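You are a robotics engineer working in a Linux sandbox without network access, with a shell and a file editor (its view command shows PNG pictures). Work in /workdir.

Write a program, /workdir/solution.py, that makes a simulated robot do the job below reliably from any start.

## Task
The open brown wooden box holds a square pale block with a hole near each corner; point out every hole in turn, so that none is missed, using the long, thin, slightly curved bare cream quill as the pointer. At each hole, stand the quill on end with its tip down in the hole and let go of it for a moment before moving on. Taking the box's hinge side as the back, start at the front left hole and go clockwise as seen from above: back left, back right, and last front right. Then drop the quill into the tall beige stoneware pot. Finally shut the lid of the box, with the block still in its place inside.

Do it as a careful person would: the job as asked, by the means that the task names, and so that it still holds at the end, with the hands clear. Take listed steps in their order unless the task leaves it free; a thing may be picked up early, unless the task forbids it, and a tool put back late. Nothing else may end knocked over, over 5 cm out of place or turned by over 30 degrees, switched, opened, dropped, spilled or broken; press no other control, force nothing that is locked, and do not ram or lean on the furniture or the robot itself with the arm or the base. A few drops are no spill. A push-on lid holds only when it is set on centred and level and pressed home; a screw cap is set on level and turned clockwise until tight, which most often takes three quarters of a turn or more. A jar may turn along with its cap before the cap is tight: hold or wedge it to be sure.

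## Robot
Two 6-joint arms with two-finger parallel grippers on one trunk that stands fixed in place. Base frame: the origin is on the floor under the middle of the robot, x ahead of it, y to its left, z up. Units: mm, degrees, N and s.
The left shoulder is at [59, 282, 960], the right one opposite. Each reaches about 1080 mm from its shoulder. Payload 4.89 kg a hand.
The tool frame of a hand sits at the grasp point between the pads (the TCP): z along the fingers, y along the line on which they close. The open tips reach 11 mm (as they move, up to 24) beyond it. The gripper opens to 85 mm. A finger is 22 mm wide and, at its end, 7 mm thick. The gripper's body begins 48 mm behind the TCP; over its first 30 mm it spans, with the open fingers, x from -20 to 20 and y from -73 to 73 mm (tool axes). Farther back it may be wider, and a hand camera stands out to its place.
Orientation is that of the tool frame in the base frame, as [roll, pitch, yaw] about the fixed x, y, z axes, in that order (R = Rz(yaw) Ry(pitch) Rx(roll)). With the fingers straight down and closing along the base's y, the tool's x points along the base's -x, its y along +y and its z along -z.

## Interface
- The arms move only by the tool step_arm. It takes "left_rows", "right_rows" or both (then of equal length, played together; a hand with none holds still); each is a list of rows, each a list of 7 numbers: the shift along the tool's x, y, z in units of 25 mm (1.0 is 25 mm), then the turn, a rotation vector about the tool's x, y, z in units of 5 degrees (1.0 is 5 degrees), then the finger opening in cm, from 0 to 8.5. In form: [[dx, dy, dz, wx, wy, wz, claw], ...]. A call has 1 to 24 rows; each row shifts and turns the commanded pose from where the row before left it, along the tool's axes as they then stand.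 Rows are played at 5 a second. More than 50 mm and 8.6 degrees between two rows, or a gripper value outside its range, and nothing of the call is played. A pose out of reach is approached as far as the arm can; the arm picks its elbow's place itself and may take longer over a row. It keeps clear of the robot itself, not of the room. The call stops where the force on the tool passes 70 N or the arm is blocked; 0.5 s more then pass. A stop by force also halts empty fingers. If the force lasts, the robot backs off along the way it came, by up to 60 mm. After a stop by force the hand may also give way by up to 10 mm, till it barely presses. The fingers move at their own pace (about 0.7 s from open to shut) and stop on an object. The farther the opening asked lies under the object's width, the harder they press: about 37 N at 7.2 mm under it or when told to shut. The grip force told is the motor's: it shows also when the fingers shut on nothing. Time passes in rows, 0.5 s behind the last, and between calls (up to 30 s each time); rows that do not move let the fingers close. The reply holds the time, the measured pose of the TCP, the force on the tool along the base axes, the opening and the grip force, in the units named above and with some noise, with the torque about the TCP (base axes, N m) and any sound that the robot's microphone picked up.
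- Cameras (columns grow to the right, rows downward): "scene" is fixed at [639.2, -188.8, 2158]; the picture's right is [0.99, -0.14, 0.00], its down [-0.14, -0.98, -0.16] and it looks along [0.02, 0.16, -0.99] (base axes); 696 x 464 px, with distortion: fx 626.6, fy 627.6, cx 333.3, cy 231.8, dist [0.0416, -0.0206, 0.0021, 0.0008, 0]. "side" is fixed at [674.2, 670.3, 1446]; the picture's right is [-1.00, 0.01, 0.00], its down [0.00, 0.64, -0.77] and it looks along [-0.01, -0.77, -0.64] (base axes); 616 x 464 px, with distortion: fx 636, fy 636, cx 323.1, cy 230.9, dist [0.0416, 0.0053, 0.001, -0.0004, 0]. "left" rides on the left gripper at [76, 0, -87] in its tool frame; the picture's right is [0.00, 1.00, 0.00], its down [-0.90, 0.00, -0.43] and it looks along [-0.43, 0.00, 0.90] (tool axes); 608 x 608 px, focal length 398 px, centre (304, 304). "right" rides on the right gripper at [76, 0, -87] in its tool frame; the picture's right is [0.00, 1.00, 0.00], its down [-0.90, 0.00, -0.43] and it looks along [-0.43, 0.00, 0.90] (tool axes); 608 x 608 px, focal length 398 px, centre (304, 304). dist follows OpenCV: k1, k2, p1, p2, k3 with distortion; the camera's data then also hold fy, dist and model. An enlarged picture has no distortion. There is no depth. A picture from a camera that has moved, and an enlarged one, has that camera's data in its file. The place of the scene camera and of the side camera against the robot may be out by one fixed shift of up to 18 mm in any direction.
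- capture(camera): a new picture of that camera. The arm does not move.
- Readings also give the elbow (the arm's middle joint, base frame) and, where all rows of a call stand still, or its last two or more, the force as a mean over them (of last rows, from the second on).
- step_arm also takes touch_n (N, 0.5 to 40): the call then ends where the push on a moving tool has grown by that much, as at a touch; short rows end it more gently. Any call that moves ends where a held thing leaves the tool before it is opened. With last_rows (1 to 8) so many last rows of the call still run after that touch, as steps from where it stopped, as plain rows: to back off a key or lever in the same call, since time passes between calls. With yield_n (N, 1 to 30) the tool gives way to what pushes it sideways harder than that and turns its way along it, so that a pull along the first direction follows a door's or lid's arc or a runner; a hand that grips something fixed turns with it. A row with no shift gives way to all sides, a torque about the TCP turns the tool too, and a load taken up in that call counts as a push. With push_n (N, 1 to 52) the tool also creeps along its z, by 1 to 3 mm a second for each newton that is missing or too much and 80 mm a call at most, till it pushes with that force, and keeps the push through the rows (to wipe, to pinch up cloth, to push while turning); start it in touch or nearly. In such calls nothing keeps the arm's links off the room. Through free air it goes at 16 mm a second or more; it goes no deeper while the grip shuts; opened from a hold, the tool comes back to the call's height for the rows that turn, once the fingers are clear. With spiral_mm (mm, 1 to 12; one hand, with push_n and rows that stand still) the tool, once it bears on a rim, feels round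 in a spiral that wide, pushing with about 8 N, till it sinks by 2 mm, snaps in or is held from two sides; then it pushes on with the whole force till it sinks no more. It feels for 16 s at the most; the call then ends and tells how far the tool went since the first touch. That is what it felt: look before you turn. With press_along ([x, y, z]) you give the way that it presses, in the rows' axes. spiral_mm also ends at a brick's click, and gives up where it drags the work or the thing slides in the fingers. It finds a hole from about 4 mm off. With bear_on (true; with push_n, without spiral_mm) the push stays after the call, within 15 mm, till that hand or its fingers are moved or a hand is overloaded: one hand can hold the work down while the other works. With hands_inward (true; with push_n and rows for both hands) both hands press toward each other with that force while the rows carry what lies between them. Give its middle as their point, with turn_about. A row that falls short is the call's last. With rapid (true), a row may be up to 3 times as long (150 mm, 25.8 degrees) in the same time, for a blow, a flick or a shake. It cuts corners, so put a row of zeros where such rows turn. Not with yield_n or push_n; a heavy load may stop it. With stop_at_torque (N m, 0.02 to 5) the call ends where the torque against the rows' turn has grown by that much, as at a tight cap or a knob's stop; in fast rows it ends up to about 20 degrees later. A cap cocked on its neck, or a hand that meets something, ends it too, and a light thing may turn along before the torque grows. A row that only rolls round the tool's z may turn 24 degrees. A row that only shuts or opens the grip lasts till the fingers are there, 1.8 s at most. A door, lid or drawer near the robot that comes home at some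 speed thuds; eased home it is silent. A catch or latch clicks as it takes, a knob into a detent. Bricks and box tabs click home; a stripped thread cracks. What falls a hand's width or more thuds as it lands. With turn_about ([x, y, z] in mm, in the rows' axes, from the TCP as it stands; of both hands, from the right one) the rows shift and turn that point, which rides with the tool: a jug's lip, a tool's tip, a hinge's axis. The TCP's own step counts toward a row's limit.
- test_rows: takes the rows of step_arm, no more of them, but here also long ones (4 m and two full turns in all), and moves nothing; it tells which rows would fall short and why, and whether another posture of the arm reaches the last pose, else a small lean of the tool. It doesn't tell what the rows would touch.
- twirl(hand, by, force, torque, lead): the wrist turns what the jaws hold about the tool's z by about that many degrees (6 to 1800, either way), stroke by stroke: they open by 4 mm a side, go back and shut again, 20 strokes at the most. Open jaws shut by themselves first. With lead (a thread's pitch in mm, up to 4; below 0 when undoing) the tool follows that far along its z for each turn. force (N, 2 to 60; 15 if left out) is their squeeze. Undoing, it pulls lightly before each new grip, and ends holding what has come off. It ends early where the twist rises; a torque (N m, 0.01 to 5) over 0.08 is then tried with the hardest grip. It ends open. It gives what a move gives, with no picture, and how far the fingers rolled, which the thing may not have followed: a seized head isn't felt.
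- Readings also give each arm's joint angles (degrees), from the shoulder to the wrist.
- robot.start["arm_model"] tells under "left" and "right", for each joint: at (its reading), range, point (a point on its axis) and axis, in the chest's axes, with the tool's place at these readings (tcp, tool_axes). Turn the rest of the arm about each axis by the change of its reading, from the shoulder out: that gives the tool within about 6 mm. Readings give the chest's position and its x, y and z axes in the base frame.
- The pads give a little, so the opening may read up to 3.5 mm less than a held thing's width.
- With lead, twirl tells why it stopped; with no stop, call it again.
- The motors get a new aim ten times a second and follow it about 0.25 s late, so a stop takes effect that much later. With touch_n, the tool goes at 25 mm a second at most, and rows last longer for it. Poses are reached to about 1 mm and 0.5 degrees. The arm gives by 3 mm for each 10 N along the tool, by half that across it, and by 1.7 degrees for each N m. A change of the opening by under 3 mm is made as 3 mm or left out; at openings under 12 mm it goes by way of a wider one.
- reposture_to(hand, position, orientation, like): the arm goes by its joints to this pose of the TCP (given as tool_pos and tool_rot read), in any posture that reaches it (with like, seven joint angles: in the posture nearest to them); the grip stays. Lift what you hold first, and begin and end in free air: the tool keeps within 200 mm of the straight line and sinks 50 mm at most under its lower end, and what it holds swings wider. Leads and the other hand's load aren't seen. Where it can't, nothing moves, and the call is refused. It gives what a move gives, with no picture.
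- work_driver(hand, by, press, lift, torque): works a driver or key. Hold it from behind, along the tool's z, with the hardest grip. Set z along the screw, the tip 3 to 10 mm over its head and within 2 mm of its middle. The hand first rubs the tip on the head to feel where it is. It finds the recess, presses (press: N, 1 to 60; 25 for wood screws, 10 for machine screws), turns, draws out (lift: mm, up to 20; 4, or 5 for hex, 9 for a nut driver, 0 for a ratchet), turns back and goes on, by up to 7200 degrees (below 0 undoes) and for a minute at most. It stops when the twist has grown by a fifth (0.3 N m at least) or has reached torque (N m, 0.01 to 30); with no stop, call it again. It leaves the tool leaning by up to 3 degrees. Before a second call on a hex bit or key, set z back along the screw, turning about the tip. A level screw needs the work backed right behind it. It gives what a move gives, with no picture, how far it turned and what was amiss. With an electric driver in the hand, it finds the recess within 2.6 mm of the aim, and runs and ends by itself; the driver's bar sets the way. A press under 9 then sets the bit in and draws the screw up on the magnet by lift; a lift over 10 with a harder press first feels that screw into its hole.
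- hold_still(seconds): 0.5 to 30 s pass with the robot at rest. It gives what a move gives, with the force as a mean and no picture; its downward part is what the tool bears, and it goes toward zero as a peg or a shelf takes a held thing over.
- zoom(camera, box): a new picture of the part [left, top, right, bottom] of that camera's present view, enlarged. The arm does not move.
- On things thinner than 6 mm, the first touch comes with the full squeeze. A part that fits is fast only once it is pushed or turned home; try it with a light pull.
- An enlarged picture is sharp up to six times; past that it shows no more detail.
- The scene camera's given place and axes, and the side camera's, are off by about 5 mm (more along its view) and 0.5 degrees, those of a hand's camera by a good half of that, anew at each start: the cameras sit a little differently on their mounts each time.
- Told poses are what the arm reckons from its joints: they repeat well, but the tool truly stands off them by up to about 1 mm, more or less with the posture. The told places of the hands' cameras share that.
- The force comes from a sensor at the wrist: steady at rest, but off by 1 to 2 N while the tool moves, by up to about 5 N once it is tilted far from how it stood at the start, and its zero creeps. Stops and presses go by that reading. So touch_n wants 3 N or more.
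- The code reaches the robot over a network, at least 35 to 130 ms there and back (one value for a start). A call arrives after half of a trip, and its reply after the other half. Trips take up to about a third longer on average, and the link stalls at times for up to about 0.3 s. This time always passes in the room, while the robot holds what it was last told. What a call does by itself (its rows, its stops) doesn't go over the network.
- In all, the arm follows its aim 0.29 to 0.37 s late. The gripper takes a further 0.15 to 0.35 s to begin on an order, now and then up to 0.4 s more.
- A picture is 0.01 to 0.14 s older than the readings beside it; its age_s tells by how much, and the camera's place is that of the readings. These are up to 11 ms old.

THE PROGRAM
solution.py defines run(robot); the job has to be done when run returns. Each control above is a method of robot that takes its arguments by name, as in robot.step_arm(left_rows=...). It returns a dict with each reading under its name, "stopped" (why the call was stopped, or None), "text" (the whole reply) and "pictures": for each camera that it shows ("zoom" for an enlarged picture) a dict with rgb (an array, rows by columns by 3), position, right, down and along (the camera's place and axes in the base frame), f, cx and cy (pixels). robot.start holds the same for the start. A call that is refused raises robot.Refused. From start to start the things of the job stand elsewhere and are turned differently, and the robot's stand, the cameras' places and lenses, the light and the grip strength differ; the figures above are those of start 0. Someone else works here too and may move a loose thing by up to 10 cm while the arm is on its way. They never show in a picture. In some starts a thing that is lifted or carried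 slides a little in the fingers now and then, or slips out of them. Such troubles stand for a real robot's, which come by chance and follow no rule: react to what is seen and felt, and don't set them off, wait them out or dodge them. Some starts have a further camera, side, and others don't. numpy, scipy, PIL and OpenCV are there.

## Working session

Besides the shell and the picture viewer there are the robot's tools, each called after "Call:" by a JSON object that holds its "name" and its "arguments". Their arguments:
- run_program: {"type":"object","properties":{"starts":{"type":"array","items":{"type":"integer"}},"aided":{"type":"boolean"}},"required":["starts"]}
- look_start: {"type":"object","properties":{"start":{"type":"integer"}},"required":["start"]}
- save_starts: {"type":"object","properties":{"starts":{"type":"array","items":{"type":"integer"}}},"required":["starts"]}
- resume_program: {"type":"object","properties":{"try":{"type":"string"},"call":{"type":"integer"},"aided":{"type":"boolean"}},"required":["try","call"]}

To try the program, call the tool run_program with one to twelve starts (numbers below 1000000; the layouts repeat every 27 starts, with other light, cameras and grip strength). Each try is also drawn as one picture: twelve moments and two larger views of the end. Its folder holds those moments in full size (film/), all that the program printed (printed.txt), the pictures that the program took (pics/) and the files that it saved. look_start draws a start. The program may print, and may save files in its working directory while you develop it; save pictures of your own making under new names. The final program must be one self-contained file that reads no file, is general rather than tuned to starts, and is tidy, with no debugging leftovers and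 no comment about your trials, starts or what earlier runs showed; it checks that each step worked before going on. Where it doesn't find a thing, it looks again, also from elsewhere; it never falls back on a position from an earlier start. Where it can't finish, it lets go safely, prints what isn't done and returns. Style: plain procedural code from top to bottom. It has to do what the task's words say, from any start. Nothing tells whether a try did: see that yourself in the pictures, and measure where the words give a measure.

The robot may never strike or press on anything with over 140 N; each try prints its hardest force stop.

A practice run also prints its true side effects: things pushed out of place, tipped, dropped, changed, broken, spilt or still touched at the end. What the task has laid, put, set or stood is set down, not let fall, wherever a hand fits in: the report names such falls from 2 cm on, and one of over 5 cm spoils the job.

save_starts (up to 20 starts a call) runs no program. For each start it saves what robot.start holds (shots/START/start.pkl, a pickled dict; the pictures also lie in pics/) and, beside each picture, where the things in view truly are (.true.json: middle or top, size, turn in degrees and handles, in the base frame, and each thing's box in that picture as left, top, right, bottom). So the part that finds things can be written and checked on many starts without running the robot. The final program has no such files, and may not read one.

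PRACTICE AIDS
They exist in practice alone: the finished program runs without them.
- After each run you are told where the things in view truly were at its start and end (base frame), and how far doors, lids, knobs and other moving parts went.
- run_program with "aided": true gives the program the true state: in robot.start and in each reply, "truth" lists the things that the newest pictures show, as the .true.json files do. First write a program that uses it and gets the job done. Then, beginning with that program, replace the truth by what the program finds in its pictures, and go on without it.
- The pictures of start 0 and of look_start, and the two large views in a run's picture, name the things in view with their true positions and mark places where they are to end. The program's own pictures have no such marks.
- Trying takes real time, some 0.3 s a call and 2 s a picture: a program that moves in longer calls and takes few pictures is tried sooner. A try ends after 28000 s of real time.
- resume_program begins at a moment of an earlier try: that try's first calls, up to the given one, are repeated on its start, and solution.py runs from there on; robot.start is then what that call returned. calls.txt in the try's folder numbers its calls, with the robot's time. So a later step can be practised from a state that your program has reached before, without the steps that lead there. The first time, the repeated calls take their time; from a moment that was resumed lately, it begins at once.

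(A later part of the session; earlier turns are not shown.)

```bash
cd /workdir && python3 dev/final.py && python3 /tmp/lint.py; wc -l solution.py; diff solution.py dev/final_v4.txt && echo same; cat dev/p5_pick.py
```

```text
1918 lines; longest 125
unused top {'run'}
S never read set() never set set()
1917 solution.py
same


# ---------------------------------------------------------------- taking the quill

def held_quill():
    return compose(pose_of(S.holder), S.grasp)


def upright_pose(grasp, tip, heading):
    """The tool's pose that holds the quill on end with its tip at the point, the fingers pointing at the heading."""
    orientation = axes(UP, level(heading)) @ axes(tangent(grasp, 20), UP).T
    return tip - orientation @ grasp[0], orientation


def hole_heading(hand, grasp, number):
    """The heading at which the hand can best stand the quill in the hole, or None."""
    hole, best = place(S.block, HOLES[number]), (3.0, None)
    straight = heading_of(S.box[1][:, 0])
    for heading in straight + np.arange(-60, 61, 5):
        joints = [solve_arm(hand, upright_pose(grasp, hole + height * UP, heading)) for height in (-HOLE_DEPTH, HOVER)]
        if all(q is not None for q in joints):
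            balls = arm_balls(hand, joints[0], GRIP_OPENING)[0]
            room = min((room_distance(balls[:, :3]) - balls[:, 3]).min(), (balls[:, 2] - balls[:, 3]).min() - S.table - 15)
            merit = min(room, 12) + 0.1 * min(joints[0][2], joints[1][2], 45) - 0.03 * abs(heading - straight)
            if room > 2 and merit > best[0]:
                best = merit, heading
    return best[1]


def pot_entry(hand, grasp):
    """The heading at which the hand gets the upright quill deepest into the pot, and the tip's place then; or None."""
    straight = heading_of(S.pot - S.arms[hand].base)
    for height, heading in itertools.product(range(12, 75, 4), straight + np.array([0, 20, -20, 40, -40, 60, -60, 80, -80])):
        tip = np.array([*S.pot[:2], S.table + height])
        poses = [upright_pose(grasp, tip + rise * UP, heading) for rise in (0, 50, POT_HEIGHT + 35 - height)]
        if all(is_free(hand, pose, PICK_OPENING, (40, 7, 0, -99)) for pose in poses):
            return heading, tip
    return None


def suits(hand, grasp, goal):
    """Whether the hand, so holding the quill, can take it to the goal: a hole's number or "pot"."""
    if grasp[0][0] < 55:
        return False
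    return (pot_entry(hand, grasp) if goal == "pot" else hole_heading(hand, grasp, goal)) is not None


def lying_pose(quill, station, lean, swerve):
    """The tool's pose that pinches the lying quill at the station, and the quill's pose in the fingers then.

    The fingers lean towards the tip; with a swerve near 180 the hand is turned round.
    """
    point = place(quill, quill_line(station)) * [1, 1, 0] + S.table * UP
    ahead = unit(turn(swerve * UP) @ -tangent(quill, station) * [1, 1, 0])
    orientation = axes(ahead * np.sin(np.radians(lean)) - UP * np.cos(np.radians(lean)), ahead)
    pose = point - orientation @ [-FINGER_HALF * np.sign(lean), 0, FINGER_END], orientation
    spin = turn(((swerve + 90) % 180 - 90) * UP)
    return pose, compose(inverse(pose), (point + spin @ (quill[0] - point), spin @ quill[1]))


def gets_down_to(hand, pose):
    resting = arm_balls(OTHER[hand], solve_arm(OTHER[hand], S.home[OTHER[hand]]), 85)[0]
    return all(is_free(hand, shifted(pose, rise * UP), PICK_OPENING, (-5, 4, 15, -99), resting) for rise in (0, 80, 40))


def working_grip(quill, goal):
    """A hand and a grip near the cut end, leaning so that the fingers will slope down over the box's rim; or None."""
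    hands = nearest_hands(S.pot if goal == "pot" else S.block[0])
    for lean, hand in itertools.product((20, 15, 26), hands):
        pose, grasp = lying_pose(quill, GRIP_STATION, lean, 0)
        if gets_down_to(hand, pose) and suits(hand, grasp, goal):
            return hand, (GRIP_STATION, lean, 0)
    return None


def any_grip(quill, stations=(60, 80, 40, 100, 20, 110, 10)):
    """A hand and a grip that will do to carry the quill to a handier place; or None."""
    leans = 0, 12, -12, 25, -25, 40, -40, 55
    for off, lean, station, about, hand in itertools.product((0, 12, -12, 24, -24), leans, stations, (0, 180), HANDS):
        if gets_down_to(hand, lying_pose(quill, station, lean, about + off)[0]):
            return hand, (station, lean, about + off)
    return None


def choose_grip(quill, goal):
    """After a miss another part of the quill is tried, since it may have sunk partly between two planks."""
    other_parts = ((), (116, 110), (4, 10), (60, 70, 50))[S.misses % 4]
    choice = any_grip(quill, other_parts) or working_grip(quill, goal) or any_grip(quill)
    if choice is None:
        raise Trouble("no hand can get at the quill")
    return choice


def quill_in(view, frame, half):
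    """The quill's pose if it lies on that part of the bench in the camera's present view; else None."""
    for guess in spot_quill(view, frame, half):
        quill = identify_quill(look_closely(view.camera, place(guess, quill_line([0, QUILL_LENGTH])), 22), guess)
        if quill is not None:
            return quill
    return None


def find_quill():
    """The pose of the quill, which lies on the bench unless it has fallen into or against something."""
    by_box = S.lost is None or norm((S.lost - S.block[0])[:2]) < 120
    middle = S.block[0] if by_box else np.array([*S.lost[:2], S.block[0][2]])
    in_box = S.lost is not None and np.all(np.abs(local(S.box, S.lost)[:2]) < BOX_HALF + 10)
    quill = (find_fallen(middle) if in_box else None) or find_in_pot()
    for count, view in enumerate(overviews(S.laid if S.lost is None else S.lost) if quill is None else ()):
        quill = quill_in(view, *footprint(view, S.table + 2))
        if quill is None and count == 2 and S.lost is not None and not in_box:
            quill = find_fallen(middle)
        if quill is not None:
            break
    if quill is None:
        raise Trouble("the quill isn't found")
    return quill


def find_fallen(middle):
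    views = []
    for hand, offset, roll in (("left", (-130, 50, 300), 0), ("left", (-40, 190, 300), 70),
                               ("right", (-10, -40, 340), -60), ("right", (-40, -190, 300), 70)):
        pose = viewing_pose(hand, middle + offset, middle + 30 * UP, roll)
        if pose is not None:
            set_fingers(hand, 85)
            travel(hand, pose)
            views.append(look_closely(hand, middle + 30 * UP, 125))
            follow_block(views[-1])
    DBG('search', *views)
    return fallen_in(views, middle)


def find_in_pot():
    """The quill's pose if it left the fingers near the pot and is seen inside; else None."""
    if S.lost is None or norm((S.lost - S.pot)[:2]) > 130:
        return None
    for hand in sorted(HANDS, key=lambda hand: norm(pose_of(hand)[0] - S.pot)):
        poses = [viewing_pose(hand, S.pot + [*offset, 240], S.pot) for offset in -35 * compass(3)]
        poses, views = [pose for pose in poses if pose is not None], []
        if len(poses) < 2:
            continue
        if norm(pose_of(OTHER[hand])[0] - S.pot) < 150:
            travel(OTHER[hand], S.home[OTHER[hand]])
        set_fingers(hand, 85)
        for pose in poses:
            travel(hand, pose)
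            views.append(look_closely(hand, S.pot, 50))
        quill = leaning_in_pot(views)
        if quill is not None:
            return quill
    return None


def follow_quill(hand, quill, height, spread, with_end):
    """The quill that lies at this height, measured anew from above it; None if it no longer lies there."""
    view = look_closely(hand, place(quill, quill_line([0, QUILL_LENGTH])), 14)
    known = lying_on(height) + [(0, quill[0], quill[1][:, 0], 3)]
    quill, (seen,) = measure_quill([view], quill, (spread, 2, spread, 6), known)
    DBG('lying', view, place(quill, [60, 1.5, 0]), heading_of(quill[1][:, 0]), seen.seen, seen.open, list(seen.ends))
    return quill if seen.seen > max(0.8 * seen.open, 45) and (seen.ends or not with_end) else None


def approach_quill(quill, goal):
    """Bring a hand just above the lying quill, looking again on the way down since it may be moved."""
    for _ in range(4):
        hand, grip = choose_grip(quill, goal)
        DBG('grip', hand, grip)
        set_fingers(hand, PICK_OPENING)
        for height, spread in ((80, 6), (14, 3)):
            pose = lying_pose(quill, *grip)[0]
            travel(hand, shifted(pose, height * UP))
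            last, quill = quill, follow_quill(hand, quill, S.table, spread, height > 50)
            if quill is None:
                break
        else:
            return hand, *lying_pose(quill, *grip)
        travel(hand, raised(hand, pose, 170))
        quill = quill_in(look(hand), (place(last, [60, 0, 0]), np.eye(3)), [190, 190])
        if quill is None:
            break
    raise Trouble("the quill is no longer where it was seen")


def touch_down(hand, pose):
    """Lower the finger tips till they rest on the bench."""
    glide(hand, shifted(pose, 5 * UP), step=10, rest=2)
    glide(hand, shifted(pose, -4 * UP), step=1, rest=0, touch_n=3)


def pinch(hand, grasp, way_back):
    """Shut the fingers on the quill; if they miss it, draw them back."""
    opening = S.opening[hand]
    set_fingers(hand, 1)
    if not holds(hand):
        set_fingers(hand, opening)
        glide(hand, shifted(pose_of(hand), way_back), step=10, rest=3)
        S.misses += 1
        raise Trouble(MISSED)
    say(hand, 'pinched')
    S.holder, S.grasp, S.standing, S.lost, S.misses = hand, grasp, None, None, 0


def away_from_edge(hand, pose):
    """Poses that raise the quill and bring it in line with the box, where there is bench all round it."""
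    off = S.box[0][0] - place(compose(pose, S.grasp), [60, 0, 0])[0]
    for share in (1, 0.6, 0.3, 0):
        inward = shifted(pose, share * (off - np.clip(off, -20, 60)) * level(0) + 10 * UP)
        way = line(pose, inward, 20) + line(inward, shifted(inward, 45 * UP), 20)
        if all(is_free(hand, step, 1, (5, 10, 15, -99), other_balls(hand)) for step in way):
            break
    return way


def pick_lying(quill, goal):
    hand, pose, grasp = approach_quill(quill, goal)
    touch_down(hand, pose)
    play(hand, [shifted(pose_of(hand), -1.2 * UP)], rest=0)
    pinch(hand, grasp, 60 * UP)
    clear = shifted(pose, 15 * UP)
    play(hand, line(pose_of(hand), clear, 5) + away_from_edge(hand, clear))


def fallen_grip(quill):
    """The hand and pose with the most room to take the quill where it has come to rest; or None."""
    best = 0.0, None
    for station, slant, roll, flip in itertools.product(range(8, 113, 8), range(30, 151, 15), range(0, 360, 20), (1, -1)):
        along = tangent(quill, station)
        inward = turn(roll * along) @ axes(along, np.array([0.1, 0, -1]))[:, 0]
        orientation = axes(inward * np.sin(np.radians(slant)) - along * np.cos(np.radians(slant)), -flip * along)
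        if orientation[2, 2] > -0.25:
            continue
        pose = place(quill, quill_line(station)) - (FINGER_END - 4) * orientation[:, 2], orientation
        balls = hand_balls(PICK_OPENING)
        points = place(pose, balls[:, :3])
        room = (np.minimum(room_distance(points), points[:, 2] - S.table) - balls[:, 3]).min()
        merit = min(room + 3, 11) - 0.04 * abs(slant - 90) - 2 * (1 + orientation[2, 2]) - 0.02 * abs(station - 60)
        for hand in HANDS:
            if merit > best[0] and all(is_free(hand, shifted(pose, shift), PICK_OPENING, (-3, -3, 0, -99))
                                       for shift in (0, -20 * orientation[:, 2], -50 * orientation[:, 2], 90 * UP)):
                best = merit, (hand, pose)
    DBG('fgrip', best[0], *((best[1][0], best[1][1][0] - S.block[0], best[1][1][1][:, 2], best[1][1][1][:, 0]) if best[1] else ()))
    return best[1]


def reach_for(quill, hand, pose):
    """Bring the fingers to the pose along their length, gently, and pinch the quill."""
    back = -50 * pose[1][:, 2]
    set_fingers(hand, PICK_OPENING)
    try:
        S.standing = quill
        travel(hand, shifted(pose, back))
    finally:
        S.standing = None
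    glide(hand, shifted(pose, -back / 15), step=2.4, rest=0, touch_n=3.5)
    say(hand, 'reached', pose_of(hand)[0] - pose[0])
    pinch(hand, compose(inverse(pose_of(hand)), quill), back)


def pick_fallen(quill, hand, pose):
    reach_for(quill, hand, pose)
    tool, axis = pose_of(hand), quill[1][:, 0]
    out = shifted(tool, 16 * (axis * np.sign(axis[2]) if abs(axis[2]) > 0.85 else UP))
    play(hand, line(tool, out, 4) + line(out, shifted(tool, 90 * UP), 12))


def pick_out_of_pot(quill):
    """Reach in through the pot's mouth for the quill's upper end, tip it away from the wall and lift it out."""
    points, depth = place(quill, quill_line(np.arange(QUILL_LENGTH))), 35
    aside = (points[np.abs(S.pot[2] - depth - points[:, 2]).argmin()] - S.pot) * [1, 1, 0]
    outward = unit(aside)
    point, lean = S.pot + min(norm(aside), 20) * outward - depth * UP, turn(8 * np.cross(outward, UP))
    for slope, flip, hand in itertools.product((0.3, 0.15), (-1, 1), nearest_hands(S.pot)):
        orientation = axes(slope * outward - UP, flip * outward)
        pose = point - FINGER_END * orientation[:, 2], orientation
        tipped = quill[0] + lean @ (pose[0] - quill[0]), lean @ orientation
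        out = shifted(tipped, 8 * outward + POT_HEIGHT * UP)
        if all(solve_arm(hand, step) is not None for step in (pose, tipped, out)):
            reach_for(quill, hand, pose)
            play(hand, line(pose_of(hand), tipped, 3) + line(tipped, out, 10))
            return
    raise Trouble("no hand can get at the quill in the pot")


def pushing_pose(angle, side, lean):
    """The tool's pose with the finger tips at the lid's edge, beside the knob, on its outer (side 1) or inner face."""
    orientation = S.box[1] @ turn([0, 180 - lean, 0])
    spot, reach = ([-LID_LENGTH, 35, LID_THICKNESS], 9) if side > 0 else ([10 - LID_LENGTH, 35, 0], 0)
    return place(lid_frame(angle), spot) - orientation @ [side * FINGER_HALF, 0, FINGER_END - reach], orientation


def swing_lid(angle):
    """Push the open lid to this angle."""
    side = np.sign(S.lid - angle)
    for hand, lean in itertools.product(nearest_hands(S.box[0]), range(25, 51, 5)):
        arc = [pushing_pose(step, side, lean) for step in np.linspace(S.lid + 7 * side, angle - side, 12)]
        above, clear = shifted(arc[0], 35 * UP), shifted(arc[-4], 35 * UP)
        if all(solve_arm(hand, pose) is not None for pose in [above, clear] + arc):
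            break
    else:
        raise Trouble("no hand can get at the lid's edge")
    set_fingers(hand, PICK_OPENING)
    travel(hand, above)
    if not glide(hand, arc[0], step=4, touch_n=4):
        play(hand, arc + arc[:-5:-1])
    glide(hand, clear, step=10)
    if not measure_lid(hand) or abs(S.lid - angle) > 4:
        raise Trouble("the lid hasn't swung as it should")


def pressing_pose(x, y, spin):
    """The tool's pose with the finger tips on a quill that lies on the block at this place in the box."""
    orientation = S.box[1] @ turn([0, -5, 0]) @ turn(spin * UP) @ turn([0, 180, 0])
    return place(S.box, [x, y, BLOCK_TOP + 4]) - FINGER_END * orientation[:, 2], orientation


def slide_to_nook(hand, quill):
    """Press lightly on the quill and slide it over the block till it lies along the box, in the nook; tells its new pose."""
    middle, askew = place(quill, quill_line(60)), askew_in_box(quill)
    x, y, _ = local(S.box, middle)
    inward = np.clip(-0.3 * x, -7, 7)
    start, end = pressing_pose(x + inward, y, askew / 2), pressing_pose(NOOK + inward, 0, -askew / 2)
    play(hand, line(pose_of(hand), shifted(start, 60 * UP), 15) + line(shifted(start, 60 * UP), shifted(start, 6 * UP), 10))
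    glide(hand, shifted(start, -3 * UP), step=1, rest=0, touch_n=3)
    press = (pose_of(hand)[0][2] - start[0][2] - 0.6) * UP
    say(hand, 'press', x, y, askew, press[2])
    if press[2] < 2:
        play(hand, line(shifted(start, press), shifted(end, press), 3))
        spin = turn(-askew * UP)
        quill = middle + S.box[1] @ [NOOK - x, -y, 0] + spin @ (quill[0] - middle), spin @ quill[1]
    glide(hand, shifted(pose_of(hand), 60 * UP), step=10)
    return quill


def askew_in_box(quill):
    """By how much the quill is turned from the box's long sides."""
    return (heading_of(quill[1][:, 0]) - heading_of(S.box[1][:, 1]) + 90) % 180 - 90


def nook_pose(quill):
    """The tool's pose that pinches the quill beyond the block's edge, with its camera over the block."""
    side = -1 if local(S.box, S.block[0])[1] > 0 else 1
    stations = np.arange(QUILL_LENGTH)
    beyond = side * local(S.block, place(quill, quill_line(stations)))[:, 1] - BLOCK_HALF
    station = stations[np.abs(beyond - FINGER_HALF - 3).argmin()]
    along = tangent(quill, station) * np.sign(tangent(quill, station) @ S.box[1][:, 1])
    orientation = axes(-turn(-NOOK_TILT * along) @ UP, -side * along)
    return place(quill, quill_line(station)) - (FINGER_END - 4) * orientation[:, 2], orientation


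def pick_off_block(quill):
    """Take the quill that lies flat on the block. The hand only just fits in between the front wall and the lid."""
    if S.lid < LID_BACK - 4:
        swing_lid(LID_BACK)
    hand = nearest_hands(S.box[0])[0]
    travel(OTHER[hand], S.home[OTHER[hand]])
    set_fingers(hand, 20)
    for _ in range(5):
        travel(hand, shifted(pressing_pose(0, 0, 0), 90 * UP))
        quill = follow_quill(hand, quill, S.block[0][2], 10, True)
        if quill is None:
            raise Trouble("the quill isn't seen lying on the block")
        x, y, _ = local(S.box, place(quill, quill_line(60)))
        if abs(x - NOOK) < 3 and abs(y) < 6 and abs(askew_in_box(quill)) < 4:
            break
        quill = slide_to_nook(hand, quill)
    set_fingers(hand, NOOK_OPENING)
    pose = nook_pose(quill)
    back = -100 * pose[1][:, 2]
    travel(hand, shifted(pose, back))
    glide(hand, shifted(pose, 0.14 * back), step=6, rest=2)
    quill = follow_quill(hand, quill, S.block[0][2], 3, False) or quill
    pose = nook_pose(quill)
    glide(hand, shifted(pose, 0.09 * back), step=2, rest=2)
    for _ in range(2):
        glide(hand, shifted(pose, -0.02 * back), step=1, rest=0, touch_n=4)
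    say(hand, 'reached', pose_of(hand)[0] - pose[0])
    pinch(hand, compose(inverse(pose_of(hand)), quill), back)
    glide(hand, shifted(pose, back), step=6)


def laying_pose(middle, heading):
    """The tool's pose that holds the quill level over the point, with the finger tips on the bench.

    A quill that points nearly along the fingers can only be set down aslant, on its far end.
    """
    along = S.grasp[1][:, 0] / norm(S.grasp[1][:2, 0])
    orientation = axes(level(heading), UP) @ axes([*along[:2], np.clip(along[2], -0.85, 0.85)], -UP).T
    position = middle - orientation @ place(S.grasp, [60, 0, 0])
    tips = np.array([[-FINGER_HALF, 0, FINGER_END], [FINGER_HALF, 0, FINGER_END]])
    ends = place(S.grasp, quill_line([0, QUILL_LENGTH]))
    position[2] = S.table - min(*tips @ orientation[2], *ends @ orientation[2] + 1)
    return position, orientation


def regrips(quills, goal):
    """Whether a working grip will take the quill in each of these poses, once it has been let go."""
    holder, S.holder = S.holder, None
    handy = all(working_grip(quill, goal) for quill in quills)
    S.holder = holder
    return handy


def handy_place(hand, goal):
    """The tool's pose that lays the held quill on free bench between the things, where a working grip takes it."""
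    near, far = S.box[0][0] + FREE_STRIP
    now = place(held_quill(), [60, 0, 0]) * [1, 1, 0] + (S.table + 2) * UP
    choices = itertools.product(range(-180, 181, 30), range(-300, 301, 30), range(-180, 180, 20))

    def effort(choice):
        x, y, spin = choice
        return np.hypot(x, y) + 0.5 * abs(spin) + 2 * max(abs(now[0] + x - S.box[0][0] + 30) - 45, 0)

    for x, y, spin in sorted(choices, key=effort):
        middle, heading = now + [x, y, 0], heading_of(held_quill()[1][:, 0]) + spin
        lying = [(middle + off * level(0) - 60 * level(heading + off), turn((heading + off) * UP)) for off in (0, 9, -9)]
        points = quill_balls(lying[0])[:, :3]
        across_planks = abs(level(heading)[0]) > 0.3
        if across_planks and near < points[:, 0].min() and points[:, 0].max() < far and room_distance(points).min() > 30:
            pose = laying_pose(middle, heading)
            if gets_down_to(hand, pose) and (goal is None or regrips(lying, goal)):
                return pose
    raise Trouble("there is no free place to lay the quill")


def tip_in_box():
    return bool(np.all(np.abs(local(S.box, held_quill()[0])[:2]) < BOX_HALF))


def lift_out(hand):
    """If the quill's tip is in the box, raise it above the rim."""
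    rise = S.block[0][2] + HOVER - held_quill()[0][2]
    if rise > 5 and tip_in_box():
        glide(hand, raised(hand, pose_of(hand), rise), step=15)


def lay_down(goal):
    hand = S.holder
    lift_out(hand)
    pose = handy_place(hand, goal)
    travel(hand, shifted(pose, 50 * UP))
    touch_down(hand, pose)
    say(hand, 'laid', pose_of(hand)[0] - pose[0], place(held_quill(), [60, 0, 0]))
    S.holder, S.laid = None, place(held_quill(), [60, 0, 0])
    set_fingers(hand, PICK_OPENING)
    glide(hand, shifted(pose, 60 * UP), step=15)


def rescue(quill, goal):
    """Take the quill from an awkward position and lay it on the bench."""
    S.standing, S.lost = None, place(quill, [60, 0, 0])
    in_pot = norm((S.lost - S.pot)[:2]) < POT_MOUTH and quill[0][2] < S.pot[2] - 50
    grip = None if in_pot else fallen_grip(quill)
    if in_pot:
        pick_out_of_pot(quill)
    elif grip is not None:
        pick_fallen(quill, *grip)
    elif np.abs(local(S.block, S.lost)).max() < BLOCK_HALF:
        pick_off_block(quill)
    else:
        raise Trouble("no hand can get at the fallen quill")
    lay_down(goal)


def standing_grips(quill, hands):
    """Ways (hand, pose, grasp) to take the standing quill near its top, with the fingers sloping down."""
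    point, along = place(quill, quill_line(GRIP_STATION)), tangent(quill, GRIP_STATION)
    straight = heading_of(S.box[1][:, 0])
    for hand, slant, heading in itertools.product(hands, (50, 60, 70, 80), sorted(range(-60, 61, 10), key=abs)):
        forward = axes(along, level(straight + heading))[:, 0]
        orientation = axes(forward * np.sin(np.radians(slant)) - along * np.cos(np.radians(slant)), -along)
        pose = point - GRIP_DEPTH * orientation[:, 2], orientation
        grasp = compose(inverse(pose), quill)
        upright = upright_pose(grasp, quill[0], heading_of(orientation[:, 2]))
        way = [shifted(pose, -40 * orientation[:, 2]), pose, upright, shifted(upright, HOVER * UP)]
        if all(is_free(hand, step, GRIP_OPENING, (15, 4, 0, -99)) for step in way):
            yield hand, pose, grasp
```

Call:
{"name": "run_program", "arguments": {"starts": [60027,60028,60029,60030,60031,60032,60033,60034,60035,60036,60037,60038]}}

```text
start 60027: the program ran to its end; ended at 483 s after 231 calls; force stops 0; side effects: none; picture: runs/068_start60027/film.png
truly, at the start (base frame, mm): curved long quill middle [723.0, -129.0, 762.0], turned -98.0 degrees; first jig hole top [861.0, 219.0, 771.0], turned -90.0 degrees; third jig hole top [899.0, 219.0, 771.0], turned -90.0 degrees; fourth jig hole top [899.0, 181.0, 771.0], turned -90.0 degrees; second jig hole top [861.0, 181.0, 771.0], turned -90.0 degrees; stoneware feather pot middle [917.0, -386.0, 822.0], turned -125.0 degrees; chair box lid middle [932.0, 200.0, 882.0], turned to 92.1 degrees (shut 0.0, open 105.0)
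truly, at the end (base frame, mm): curved long quill middle [904.0, -381.0, 823.0], turned 156.0 degrees; first jig hole top [859.0, 221.0, 771.0], turned -90.0 degrees; third jig hole top [897.0, 221.0, 771.0], turned -90.0 degrees; fourth jig hole top [896.0, 183.0, 771.0], turned -90.0 degrees; second jig hole top [858.0, 183.0, 771.0], turned -90.0 degrees; stoneware feather pot middle [917.0, -386.0, 822.0], turned -125.0 degrees; chair box lid middle [873.0, 200.0, 835.0], turned to -0.0 degrees (shut 0.0, open 105.0)
truly, parts that move: chair box lid turns from 0 (shut) to 105 (open) degrees: 92.1 at the start, -0 to 93.1 on the way, -0 at the end
Trouble: the quill has left the fingers
Trouble: the quill has left the fingers
Done.

start 60028: the program ran to its end; ended at 393 s after 185 calls; force stops 0; side effects: none; picture: runs/068_start60028/film.png
truly, at the start (base frame, mm): curved long quill middle [702.0, -178.0, 762.0], turned -136.0 degrees; first jig hole top [811.0, 219.0, 771.0], turned -90.0 degrees; third jig hole top [849.0, 219.0, 771.0], turned -90.0 degrees; fourth jig hole top [849.0, 181.0, 771.0], turned -90.0 degrees; second jig hole top [811.0, 181.0, 771.0], turned -90.0 degrees; stoneware feather pot middle [749.0, -331.0, 822.0], turned -178.0 degrees; chair box lid middle [882.0, 200.0, 882.0], turned to 92.1 degrees (shut 0.0, open 105.0); wooden chair box middle [830.0, 200.0, 795.0], turned -90.0 degrees; four-hole leg jig middle [830.0, 200.0, 774.0], turned -90.0 degrees
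truly, at the end (base frame, mm): curved long quill middle [738.0, -320.0, 823.0], turned 128.0 degrees; first jig hole top [808.0, 222.0, 771.0], turned -88.0 degrees; third jig hole top [846.0, 224.0, 771.0], turned -88.0 degrees; fourth jig hole top [847.0, 186.0, 771.0], turned -88.0 degrees; second jig hole top [809.0, 185.0, 771.0], turned -88.0 degrees; stoneware feather pot middle [749.0, -331.0, 822.0], turned -178.0 degrees; chair box lid middle [823.0, 200.0, 835.0], turned to -0.0 degrees (shut 0.0, open 105.0)
truly, parts that move: chair box lid turns from 0 (shut) to 105 (open) degrees: 92.1 at the start, -0 to 93 on the way, -0 at the end
Done.

start 60029: the program ran to its end; ended at 489 s after 242 calls; force stops 0; side effects: none; picture: runs/068_start60029/film.png
truly, at the start (base frame, mm): curved long quill middle [890.0, -144.0, 762.0], turned 78.0 degrees; first jig hole top [811.0, 269.0, 771.0], turned -90.0 degrees; third jig hole top [849.0, 269.0, 771.0], turned -90.0 degrees; fourth jig hole top [849.0, 231.0, 771.0], turned -90.0 degrees; second jig hole top [811.0, 231.0, 771.0], turned -90.0 degrees; stoneware feather pot middle [864.0, -334.0, 822.0], turned -122.0 degrees; chair box lid middle [882.0, 250.0, 882.0], turned to 92.1 degrees (shut 0.0, open 105.0)
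truly, at the end (base frame, mm): curved long quill middle [856.0, -349.0, 823.0], turned -113.0 degrees; first jig hole top [808.0, 274.0, 771.0], turned -91.0 degrees; third jig hole top [846.0, 274.0, 771.0], turned -91.0 degrees; fourth jig hole top [845.0, 236.0, 771.0], turned -91.0 degrees; second jig hole top [807.0, 236.0, 771.0], turned -91.0 degrees; stoneware feather pot middle [864.0, -334.0, 822.0], turned -122.0 degrees; chair box lid middle [823.0, 251.0, 835.0], turned to -0.0 degrees (shut 0.0, open 105.0)
truly, parts that move: chair box lid turns from 0 (shut) to 105 (open) degrees: 92.1 at the start, -0 to 93.2 on the way, -0 at the end
Done.

start 60030: the program ran to its end; ended at 451 s after 213 calls; force stops 0; side effects: none; picture: runs/068_start60030/film.png
truly, at the start (base frame, mm): curved long quill middle [744.0, -121.0, 762.0], turned -159.0 degrees; first jig hole top [761.0, 219.0, 771.0], turned -90.0 degrees; third jig hole top [799.0, 219.0, 771.0], turned -90.0 degrees; fourth jig hole top [799.0, 181.0, 771.0], turned -90.0 degrees; second jig hole top [761.0, 181.0, 771.0], turned -90.0 degrees; stoneware feather pot middle [663.0, -214.0, 822.0], turned 78.0 degrees; chair box lid middle [832.0, 200.0, 882.0], turned to 92.1 degrees (shut 0.0, open 105.0)
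truly, at the end (base frame, mm): curved long quill middle [648.0, -221.0, 823.0], turned -153.0 degrees; first jig hole top [759.0, 216.0, 771.0], turned -91.0 degrees; third jig hole top [797.0, 216.0, 771.0], turned -91.0 degrees; fourth jig hole top [797.0, 178.0, 771.0], turned -91.0 degrees; second jig hole top [759.0, 178.0, 771.0], turned -91.0 degrees; stoneware feather pot middle [663.0, -214.0, 822.0], turned 78.0 degrees; chair box lid middle [773.0, 198.0, 835.0], turned to -0.0 degrees (shut 0.0, open 105.0)
truly, parts that move: chair box lid turns from 0 (shut) to 105 (open) degrees: 92.1 at the start, -0 to 93 on the way, -0 at the end
Done.

start 60031: the program ran to its end; ended at 397 s after 196 calls; force stops 0; side effects: none; picture: runs/068_start60031/film.png
truly, at the start (base frame, mm): curved long quill middle [732.0, -13.0, 762.0], turned 121.0 degrees; first jig hole top [811.0, 169.0, 771.0], turned -90.0 degrees; third jig hole top [849.0, 169.0, 771.0], turned -90.0 degrees; fourth jig hole top [849.0, 131.0, 771.0], turned -90.0 degrees; second jig hole top [811.0, 131.0, 771.0], turned -90.0 degrees; stoneware feather pot middle [793.0, -282.0, 822.0], turned 132.0 degrees; chair box lid middle [882.0, 150.0, 882.0], turned to 92.1 degrees (shut 0.0, open 105.0)
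truly, at the end (base frame, mm): curved long quill middle [793.0, -267.0, 823.0], turned 80.0 degrees; first jig hole top [807.0, 173.0, 771.0], turned -90.0 degrees; third jig hole top [845.0, 173.0, 771.0], turned -90.0 degrees; fourth jig hole top [845.0, 135.0, 771.0], turned -90.0 degrees; second jig hole top [807.0, 135.0, 771.0], turned -90.0 degrees; stoneware feather pot middle [793.0, -282.0, 822.0], turned 132.0 degrees; chair box lid middle [822.0, 150.0, 835.0], turned to -0.0 degrees (shut 0.0, open 105.0)
truly, parts that move: chair box lid turns from 0 (shut) to 105 (open) degrees: 92.1 at the start, -0 to 93.1 on the way, -0 at the end
Done.

start 60032: the program ran to its end; ended at 509 s after 241 calls; force stops 0; side effects: none; picture: runs/068_start60032/film.png
truly, at the start (base frame, mm): curved long quill middle [680.0, -1.0, 762.0], turned -162.0 degrees; first jig hole top [761.0, 169.0, 771.0], turned -90.0 degrees; third jig hole top [799.0, 169.0, 771.0], turned -90.0 degrees; fourth jig hole top [799.0, 131.0, 771.0], turned -90.0 degrees; second jig hole top [761.0, 131.0, 771.0], turned -90.0 degrees; stoneware feather pot middle [713.0, -175.0, 822.0], turned 145.0 degrees; chair box lid middle [832.0, 150.0, 882.0], turned to 92.1 degrees (shut 0.0, open 105.0)
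truly, at the end (base frame, mm): curved long quill middle [698.0, -173.0, 823.0], turned 173.0 degrees; first jig hole top [754.0, 168.0, 771.0], turned -89.0 degrees; third jig hole top [792.0, 169.0, 771.0], turned -89.0 degrees; fourth jig hole top [792.0, 131.0, 771.0], turned -89.0 degrees; second jig hole top [754.0, 130.0, 771.0], turned -89.0 degrees; stoneware feather pot middle [713.0, -175.0, 822.0], turned 145.0 degrees; chair box lid middle [772.0, 149.0, 835.0], turned to -0.0 degrees (shut 0.0, open 105.0)
truly, parts that move: chair box lid turns from 0 (shut) to 105 (open) degrees: 92.1 at the start, -0 to 93.3 on the way, -0 at the end
Trouble: the quill has shifted
Trouble: the quill has left the fingers
Done.

start 60033: the program ran to its end; ended at 409 s after 190 calls; force stops 0; side effects: none; picture: runs/068_start60033/film.png
truly, at the start (base frame, mm): curved long quill middle [743.0, 23.0, 762.0], turned -166.0 degrees; first jig hole top [861.0, 269.0, 771.0], turned -90.0 degrees; third jig hole top [899.0, 269.0, 771.0], turned -90.0 degrees; fourth jig hole top [899.0, 231.0, 771.0], turned -90.0 degrees; second jig hole top [861.0, 231.0, 771.0], turned -90.0 degrees; stoneware feather pot middle [784.0, -150.0, 822.0], turned -41.0 degrees; chair box lid middle [932.0, 250.0, 882.0], turned to 92.1 degrees (shut 0.0, open 105.0)
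truly, at the end (base frame, mm): curved long quill middle [770.0, -140.0, 823.0], turned 134.0 degrees; first jig hole top [860.0, 274.0, 771.0], turned -89.0 degrees; third jig hole top [898.0, 275.0, 771.0], turned -89.0 degrees; fourth jig hole top [899.0, 237.0, 771.0], turned -89.0 degrees; second jig hole top [861.0, 236.0, 771.0], turned -89.0 degrees; stoneware feather pot middle [784.0, -150.0, 822.0], turned -41.0 degrees; chair box lid middle [873.0, 251.0, 835.0], turned to -0.0 degrees (shut 0.0, open 105.0)
truly, parts that move: chair box lid turns from 0 (shut) to 105 (open) degrees: 92.1 at the start, -0 to 93.1 on the way, -0 at the end
Done.

start 60034: the program ran to its end; ended at 390 s after 192 calls; force stops 0; side effects: none; picture: runs/068_start60034/film.png
truly, at the start (base frame, mm): curved long quill middle [778.0, 14.0, 762.0], turned -34.0 degrees; first jig hole top [861.0, 219.0, 771.0], turned -90.0 degrees; third jig hole top [899.0, 219.0, 771.0], turned -90.0 degrees; fourth jig hole top [899.0, 181.0, 771.0], turned -90.0 degrees; second jig hole top [861.0, 181.0, 771.0], turned -90.0 degrees; stoneware feather pot middle [796.0, -381.0, 822.0], turned 108.0 degrees; chair box lid middle [932.0, 200.0, 882.0], turned to 92.1 degrees (shut 0.0, open 105.0)
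truly, at the end (base frame, mm): curved long quill middle [782.0, -377.0, 823.0], turned 155.0 degrees; first jig hole top [857.0, 219.0, 771.0], turned -91.0 degrees; third jig hole top [895.0, 218.0, 771.0], turned -91.0 degrees; fourth jig hole top [894.0, 180.0, 771.0], turned -91.0 degrees; second jig hole top [856.0, 181.0, 771.0], turned -91.0 degrees; stoneware feather pot middle [796.0, -381.0, 822.0], turned 107.0 degrees; chair box lid middle [871.0, 200.0, 835.0], turned to -0.0 degrees (shut 0.0, open 105.0)
truly, parts that move: chair box lid turns from 0 (shut) to 105 (open) degrees: 92.1 at the start, -0 to 93.1 on the way, -0 at the end
Done.

start 60035: the program ran to its end; ended at 506 s after 253 calls; force stops 0; side effects: none; picture: runs/068_start60035/film.png
truly, at the start (base frame, mm): curved long quill middle [794.0, -111.0, 762.0], turned -130.0 degrees; first jig hole top [761.0, 169.0, 771.0], turned -90.0 degrees; third jig hole top [799.0, 169.0, 771.0], turned -90.0 degrees; fourth jig hole top [799.0, 131.0, 771.0], turned -90.0 degrees; second jig hole top [761.0, 131.0, 771.0], turned -90.0 degrees; stoneware feather pot middle [806.0, -448.0, 822.0], turned -144.0 degrees; chair box lid middle [832.0, 150.0, 882.0], turned to 92.1 degrees (shut 0.0, open 105.0)
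truly, at the end (base frame, mm): curved long quill middle [789.0, -449.0, 823.0], turned -179.0 degrees; first jig hole top [759.0, 172.0, 771.0], turned -91.0 degrees; third jig hole top [797.0, 172.0, 771.0], turned -91.0 degrees; fourth jig hole top [797.0, 134.0, 771.0], turned -91.0 degrees; second jig hole top [759.0, 134.0, 771.0], turned -91.0 degrees; stoneware feather pot middle [806.0, -448.0, 822.0], turned -144.0 degrees; chair box lid middle [774.0, 151.0, 835.0], turned to -0.0 degrees (shut 0.0, open 105.0)
truly, parts that move: chair box lid turns from 0 (shut) to 105 (open) degrees: 92.1 at the start, -0 to 93.2 on the way, -0 at the end
Trouble: the quill has left the fingers
Trouble: the quill isn't seen in the fingers
Done.

start 60036: the program ran to its end; ended at 445 s after 224 calls; force stops 0; side effects: none; picture: runs/068_start60036/film.png
truly, at the start (base frame, mm): curved long quill middle [712.0, 139.0, 762.0], turned 29.0 degrees; first jig hole top [811.0, 169.0, 771.0], turned -90.0 degrees; third jig hole top [849.0, 169.0, 771.0], turned -90.0 degrees; fourth jig hole top [849.0, 131.0, 771.0], turned -90.0 degrees; second jig hole top [811.0, 131.0, 771.0], turned -90.0 degrees; stoneware feather pot middle [785.0, -69.0, 822.0], turned -116.0 degrees; chair box lid middle [882.0, 150.0, 882.0], turned to 92.1 degrees (shut 0.0, open 105.0)
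truly, at the end (base frame, mm): curved long quill middle [771.0, -60.0, 823.0], turned 138.0 degrees; first jig hole top [809.0, 173.0, 771.0], turned -89.0 degrees; third jig hole top [847.0, 174.0, 771.0], turned -89.0 degrees; fourth jig hole top [848.0, 136.0, 771.0], turned -89.0 degrees; second jig hole top [810.0, 135.0, 771.0], turned -89.0 degrees; stoneware feather pot middle [785.0, -69.0, 822.0], turned -116.0 degrees; chair box lid middle [824.0, 151.0, 835.0], turned to -0.0 degrees (shut 0.0, open 105.0)
truly, parts that move: chair box lid turns from 0 (shut) to 105 (open) degrees: 92.1 at the start, -0 to 93.2 on the way, -0 at the end
Done.

start 60037: the program ran to its end; ended at 461 s after 228 calls; force stops 0; side effects: none; picture: runs/068_start60037/film.png
truly, at the start (base frame, mm): curved long quill middle [721.0, 16.0, 762.0], turned 84.0 degrees; first jig hole top [761.0, 219.0, 771.0], turned -90.0 degrees; third jig hole top [799.0, 219.0, 771.0], turned -90.0 degrees; fourth jig hole top [799.0, 181.0, 771.0], turned -90.0 degrees; second jig hole top [761.0, 181.0, 771.0], turned -90.0 degrees; stoneware feather pot middle [720.0, -250.0, 822.0], turned 4.0 degrees; chair box lid middle [832.0, 200.0, 882.0], turned to 92.1 degrees (shut 0.0, open 105.0)
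truly, at the end (base frame, mm): curved long quill middle [736.0, -247.0, 823.0], turned 10.0 degrees; first jig hole top [754.0, 213.0, 771.0], turned -90.0 degrees; third jig hole top [792.0, 213.0, 771.0], turned -90.0 degrees; second jig hole top [754.0, 175.0, 771.0], turned -90.0 degrees; stoneware feather pot middle [720.0, -250.0, 822.0], turned 4.0 degrees; chair box lid middle [773.0, 200.0, 835.0], turned to -0.0 degrees (shut 0.0, open 105.0)
truly, parts that move: chair box lid turns from 0 (shut) to 105 (open) degrees: 92.1 at the start, -0 to 93.1 on the way, -0 at the end
Trouble: the quill has left the fingers
Done.

start 60038: the program ran to its end; ended at 446 s after 233 calls; force stops 0; side effects: none; picture: runs/068_start60038/film.png
truly, at the start (base frame, mm): curved long quill middle [638.0, -176.0, 762.0], turned 78.0 degrees; first jig hole top [761.0, 219.0, 771.0], turned -90.0 degrees; third jig hole top [799.0, 219.0, 771.0], turned -90.0 degrees; fourth jig hole top [799.0, 181.0, 771.0], turned -90.0 degrees; second jig hole top [761.0, 181.0, 771.0], turned -90.0 degrees; stoneware feather pot middle [751.0, 44.0, 822.0], turned 51.0 degrees; chair box lid middle [832.0, 200.0, 882.0], turned to 92.1 degrees (shut 0.0, open 105.0)
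truly, at the end (base frame, mm): curved long quill middle [765.0, 52.0, 823.0], turned 18.0 degrees; first jig hole top [759.0, 218.0, 771.0], turned -91.0 degrees; third jig hole top [797.0, 218.0, 771.0], turned -91.0 degrees; fourth jig hole top [796.0, 180.0, 771.0], turned -91.0 degrees; second jig hole top [758.0, 180.0, 771.0], turned -91.0 degrees; stoneware feather pot middle [751.0, 44.0, 822.0], turned 51.0 degrees; chair box lid middle [774.0, 199.0, 835.0], turned to -0.0 degrees (shut 0.0, open 105.0)
truly, parts that move: chair box lid turns from 0 (shut) to 105 (open) degrees: 92.1 at the start, -0 to 93.2 on the way, -0 at the end
Trouble: the quill has left the fingers
Done.
```

```bash
cd /workdir && cat dev/stands.py && python3 dev/stands.py runs/068_start600{27,28,29,30,31,32}
```

```text
"""Montage of the watcher's picture after each release: rows = tries, columns = releases in time order."""
import sys,glob,cv2,json,numpy as np
rows=[]
for d in sys.argv[1:]:
    C=[l.split() for l in open(d+'/calls.txt')];C=[(int(c[0]),float(c[1]),c[3]) for c in C]
    pics=sorted(p for p in glob.glob(d+'/pics/*.png') if '/000_' not in p)
    shots=[i for i,c in enumerate(C) if c[2] in('zoom','capture')]
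    assert len(shots)==len(pics),(len(shots),len(pics))
    P=dict(zip(shots,pics));row=[]
    for i in shots:
        if i+1 in P and i+2 not in P and all(C[i-k][2]=='step_arm' for k in(1,2,3,4)):
            dt=[C[i-k][1]-C[i-k-1][1] for k in(1,2,3)]
            if 3.1<dt[0]<3.9 and 1.2<dt[1]<2.6 and 1.2<dt[2]<2.6:
                im=cv2.imread(P[i+1]);j=json.load(open(P[i+1][:-3]+'json'))
                # turn the picture so that the hinge side (+x) is up
                a=np.degrees(np.arctan2(j['right'][0],-j['down'][0]))
                im=cv2.warpAffine(im,cv2.getRotationMatrix2D((304,304),a,1),(608,608))
                im=(255*(cv2.resize(im,(330,330),interpolation=cv2.INTER_AREA)/255.)**.6).astype(np.uint8)
                cv2.putText(im,'%s t=%.0f'%(d.split('start')[1],C[i][1]),(3,16),0,.55,(0,255,255),1);row.append(im)
    rows.append(row)
n=max(map(len,rows))
cv2.imwrite('/tmp/m.png',np.vstack([np.hstack(r+[np.zeros((330,330,3),np.uint8)]*(n-len(r))) for r in rows]))
print([len(r) for r in rows])
[4, 4, 4, 4, 4, 4]
```

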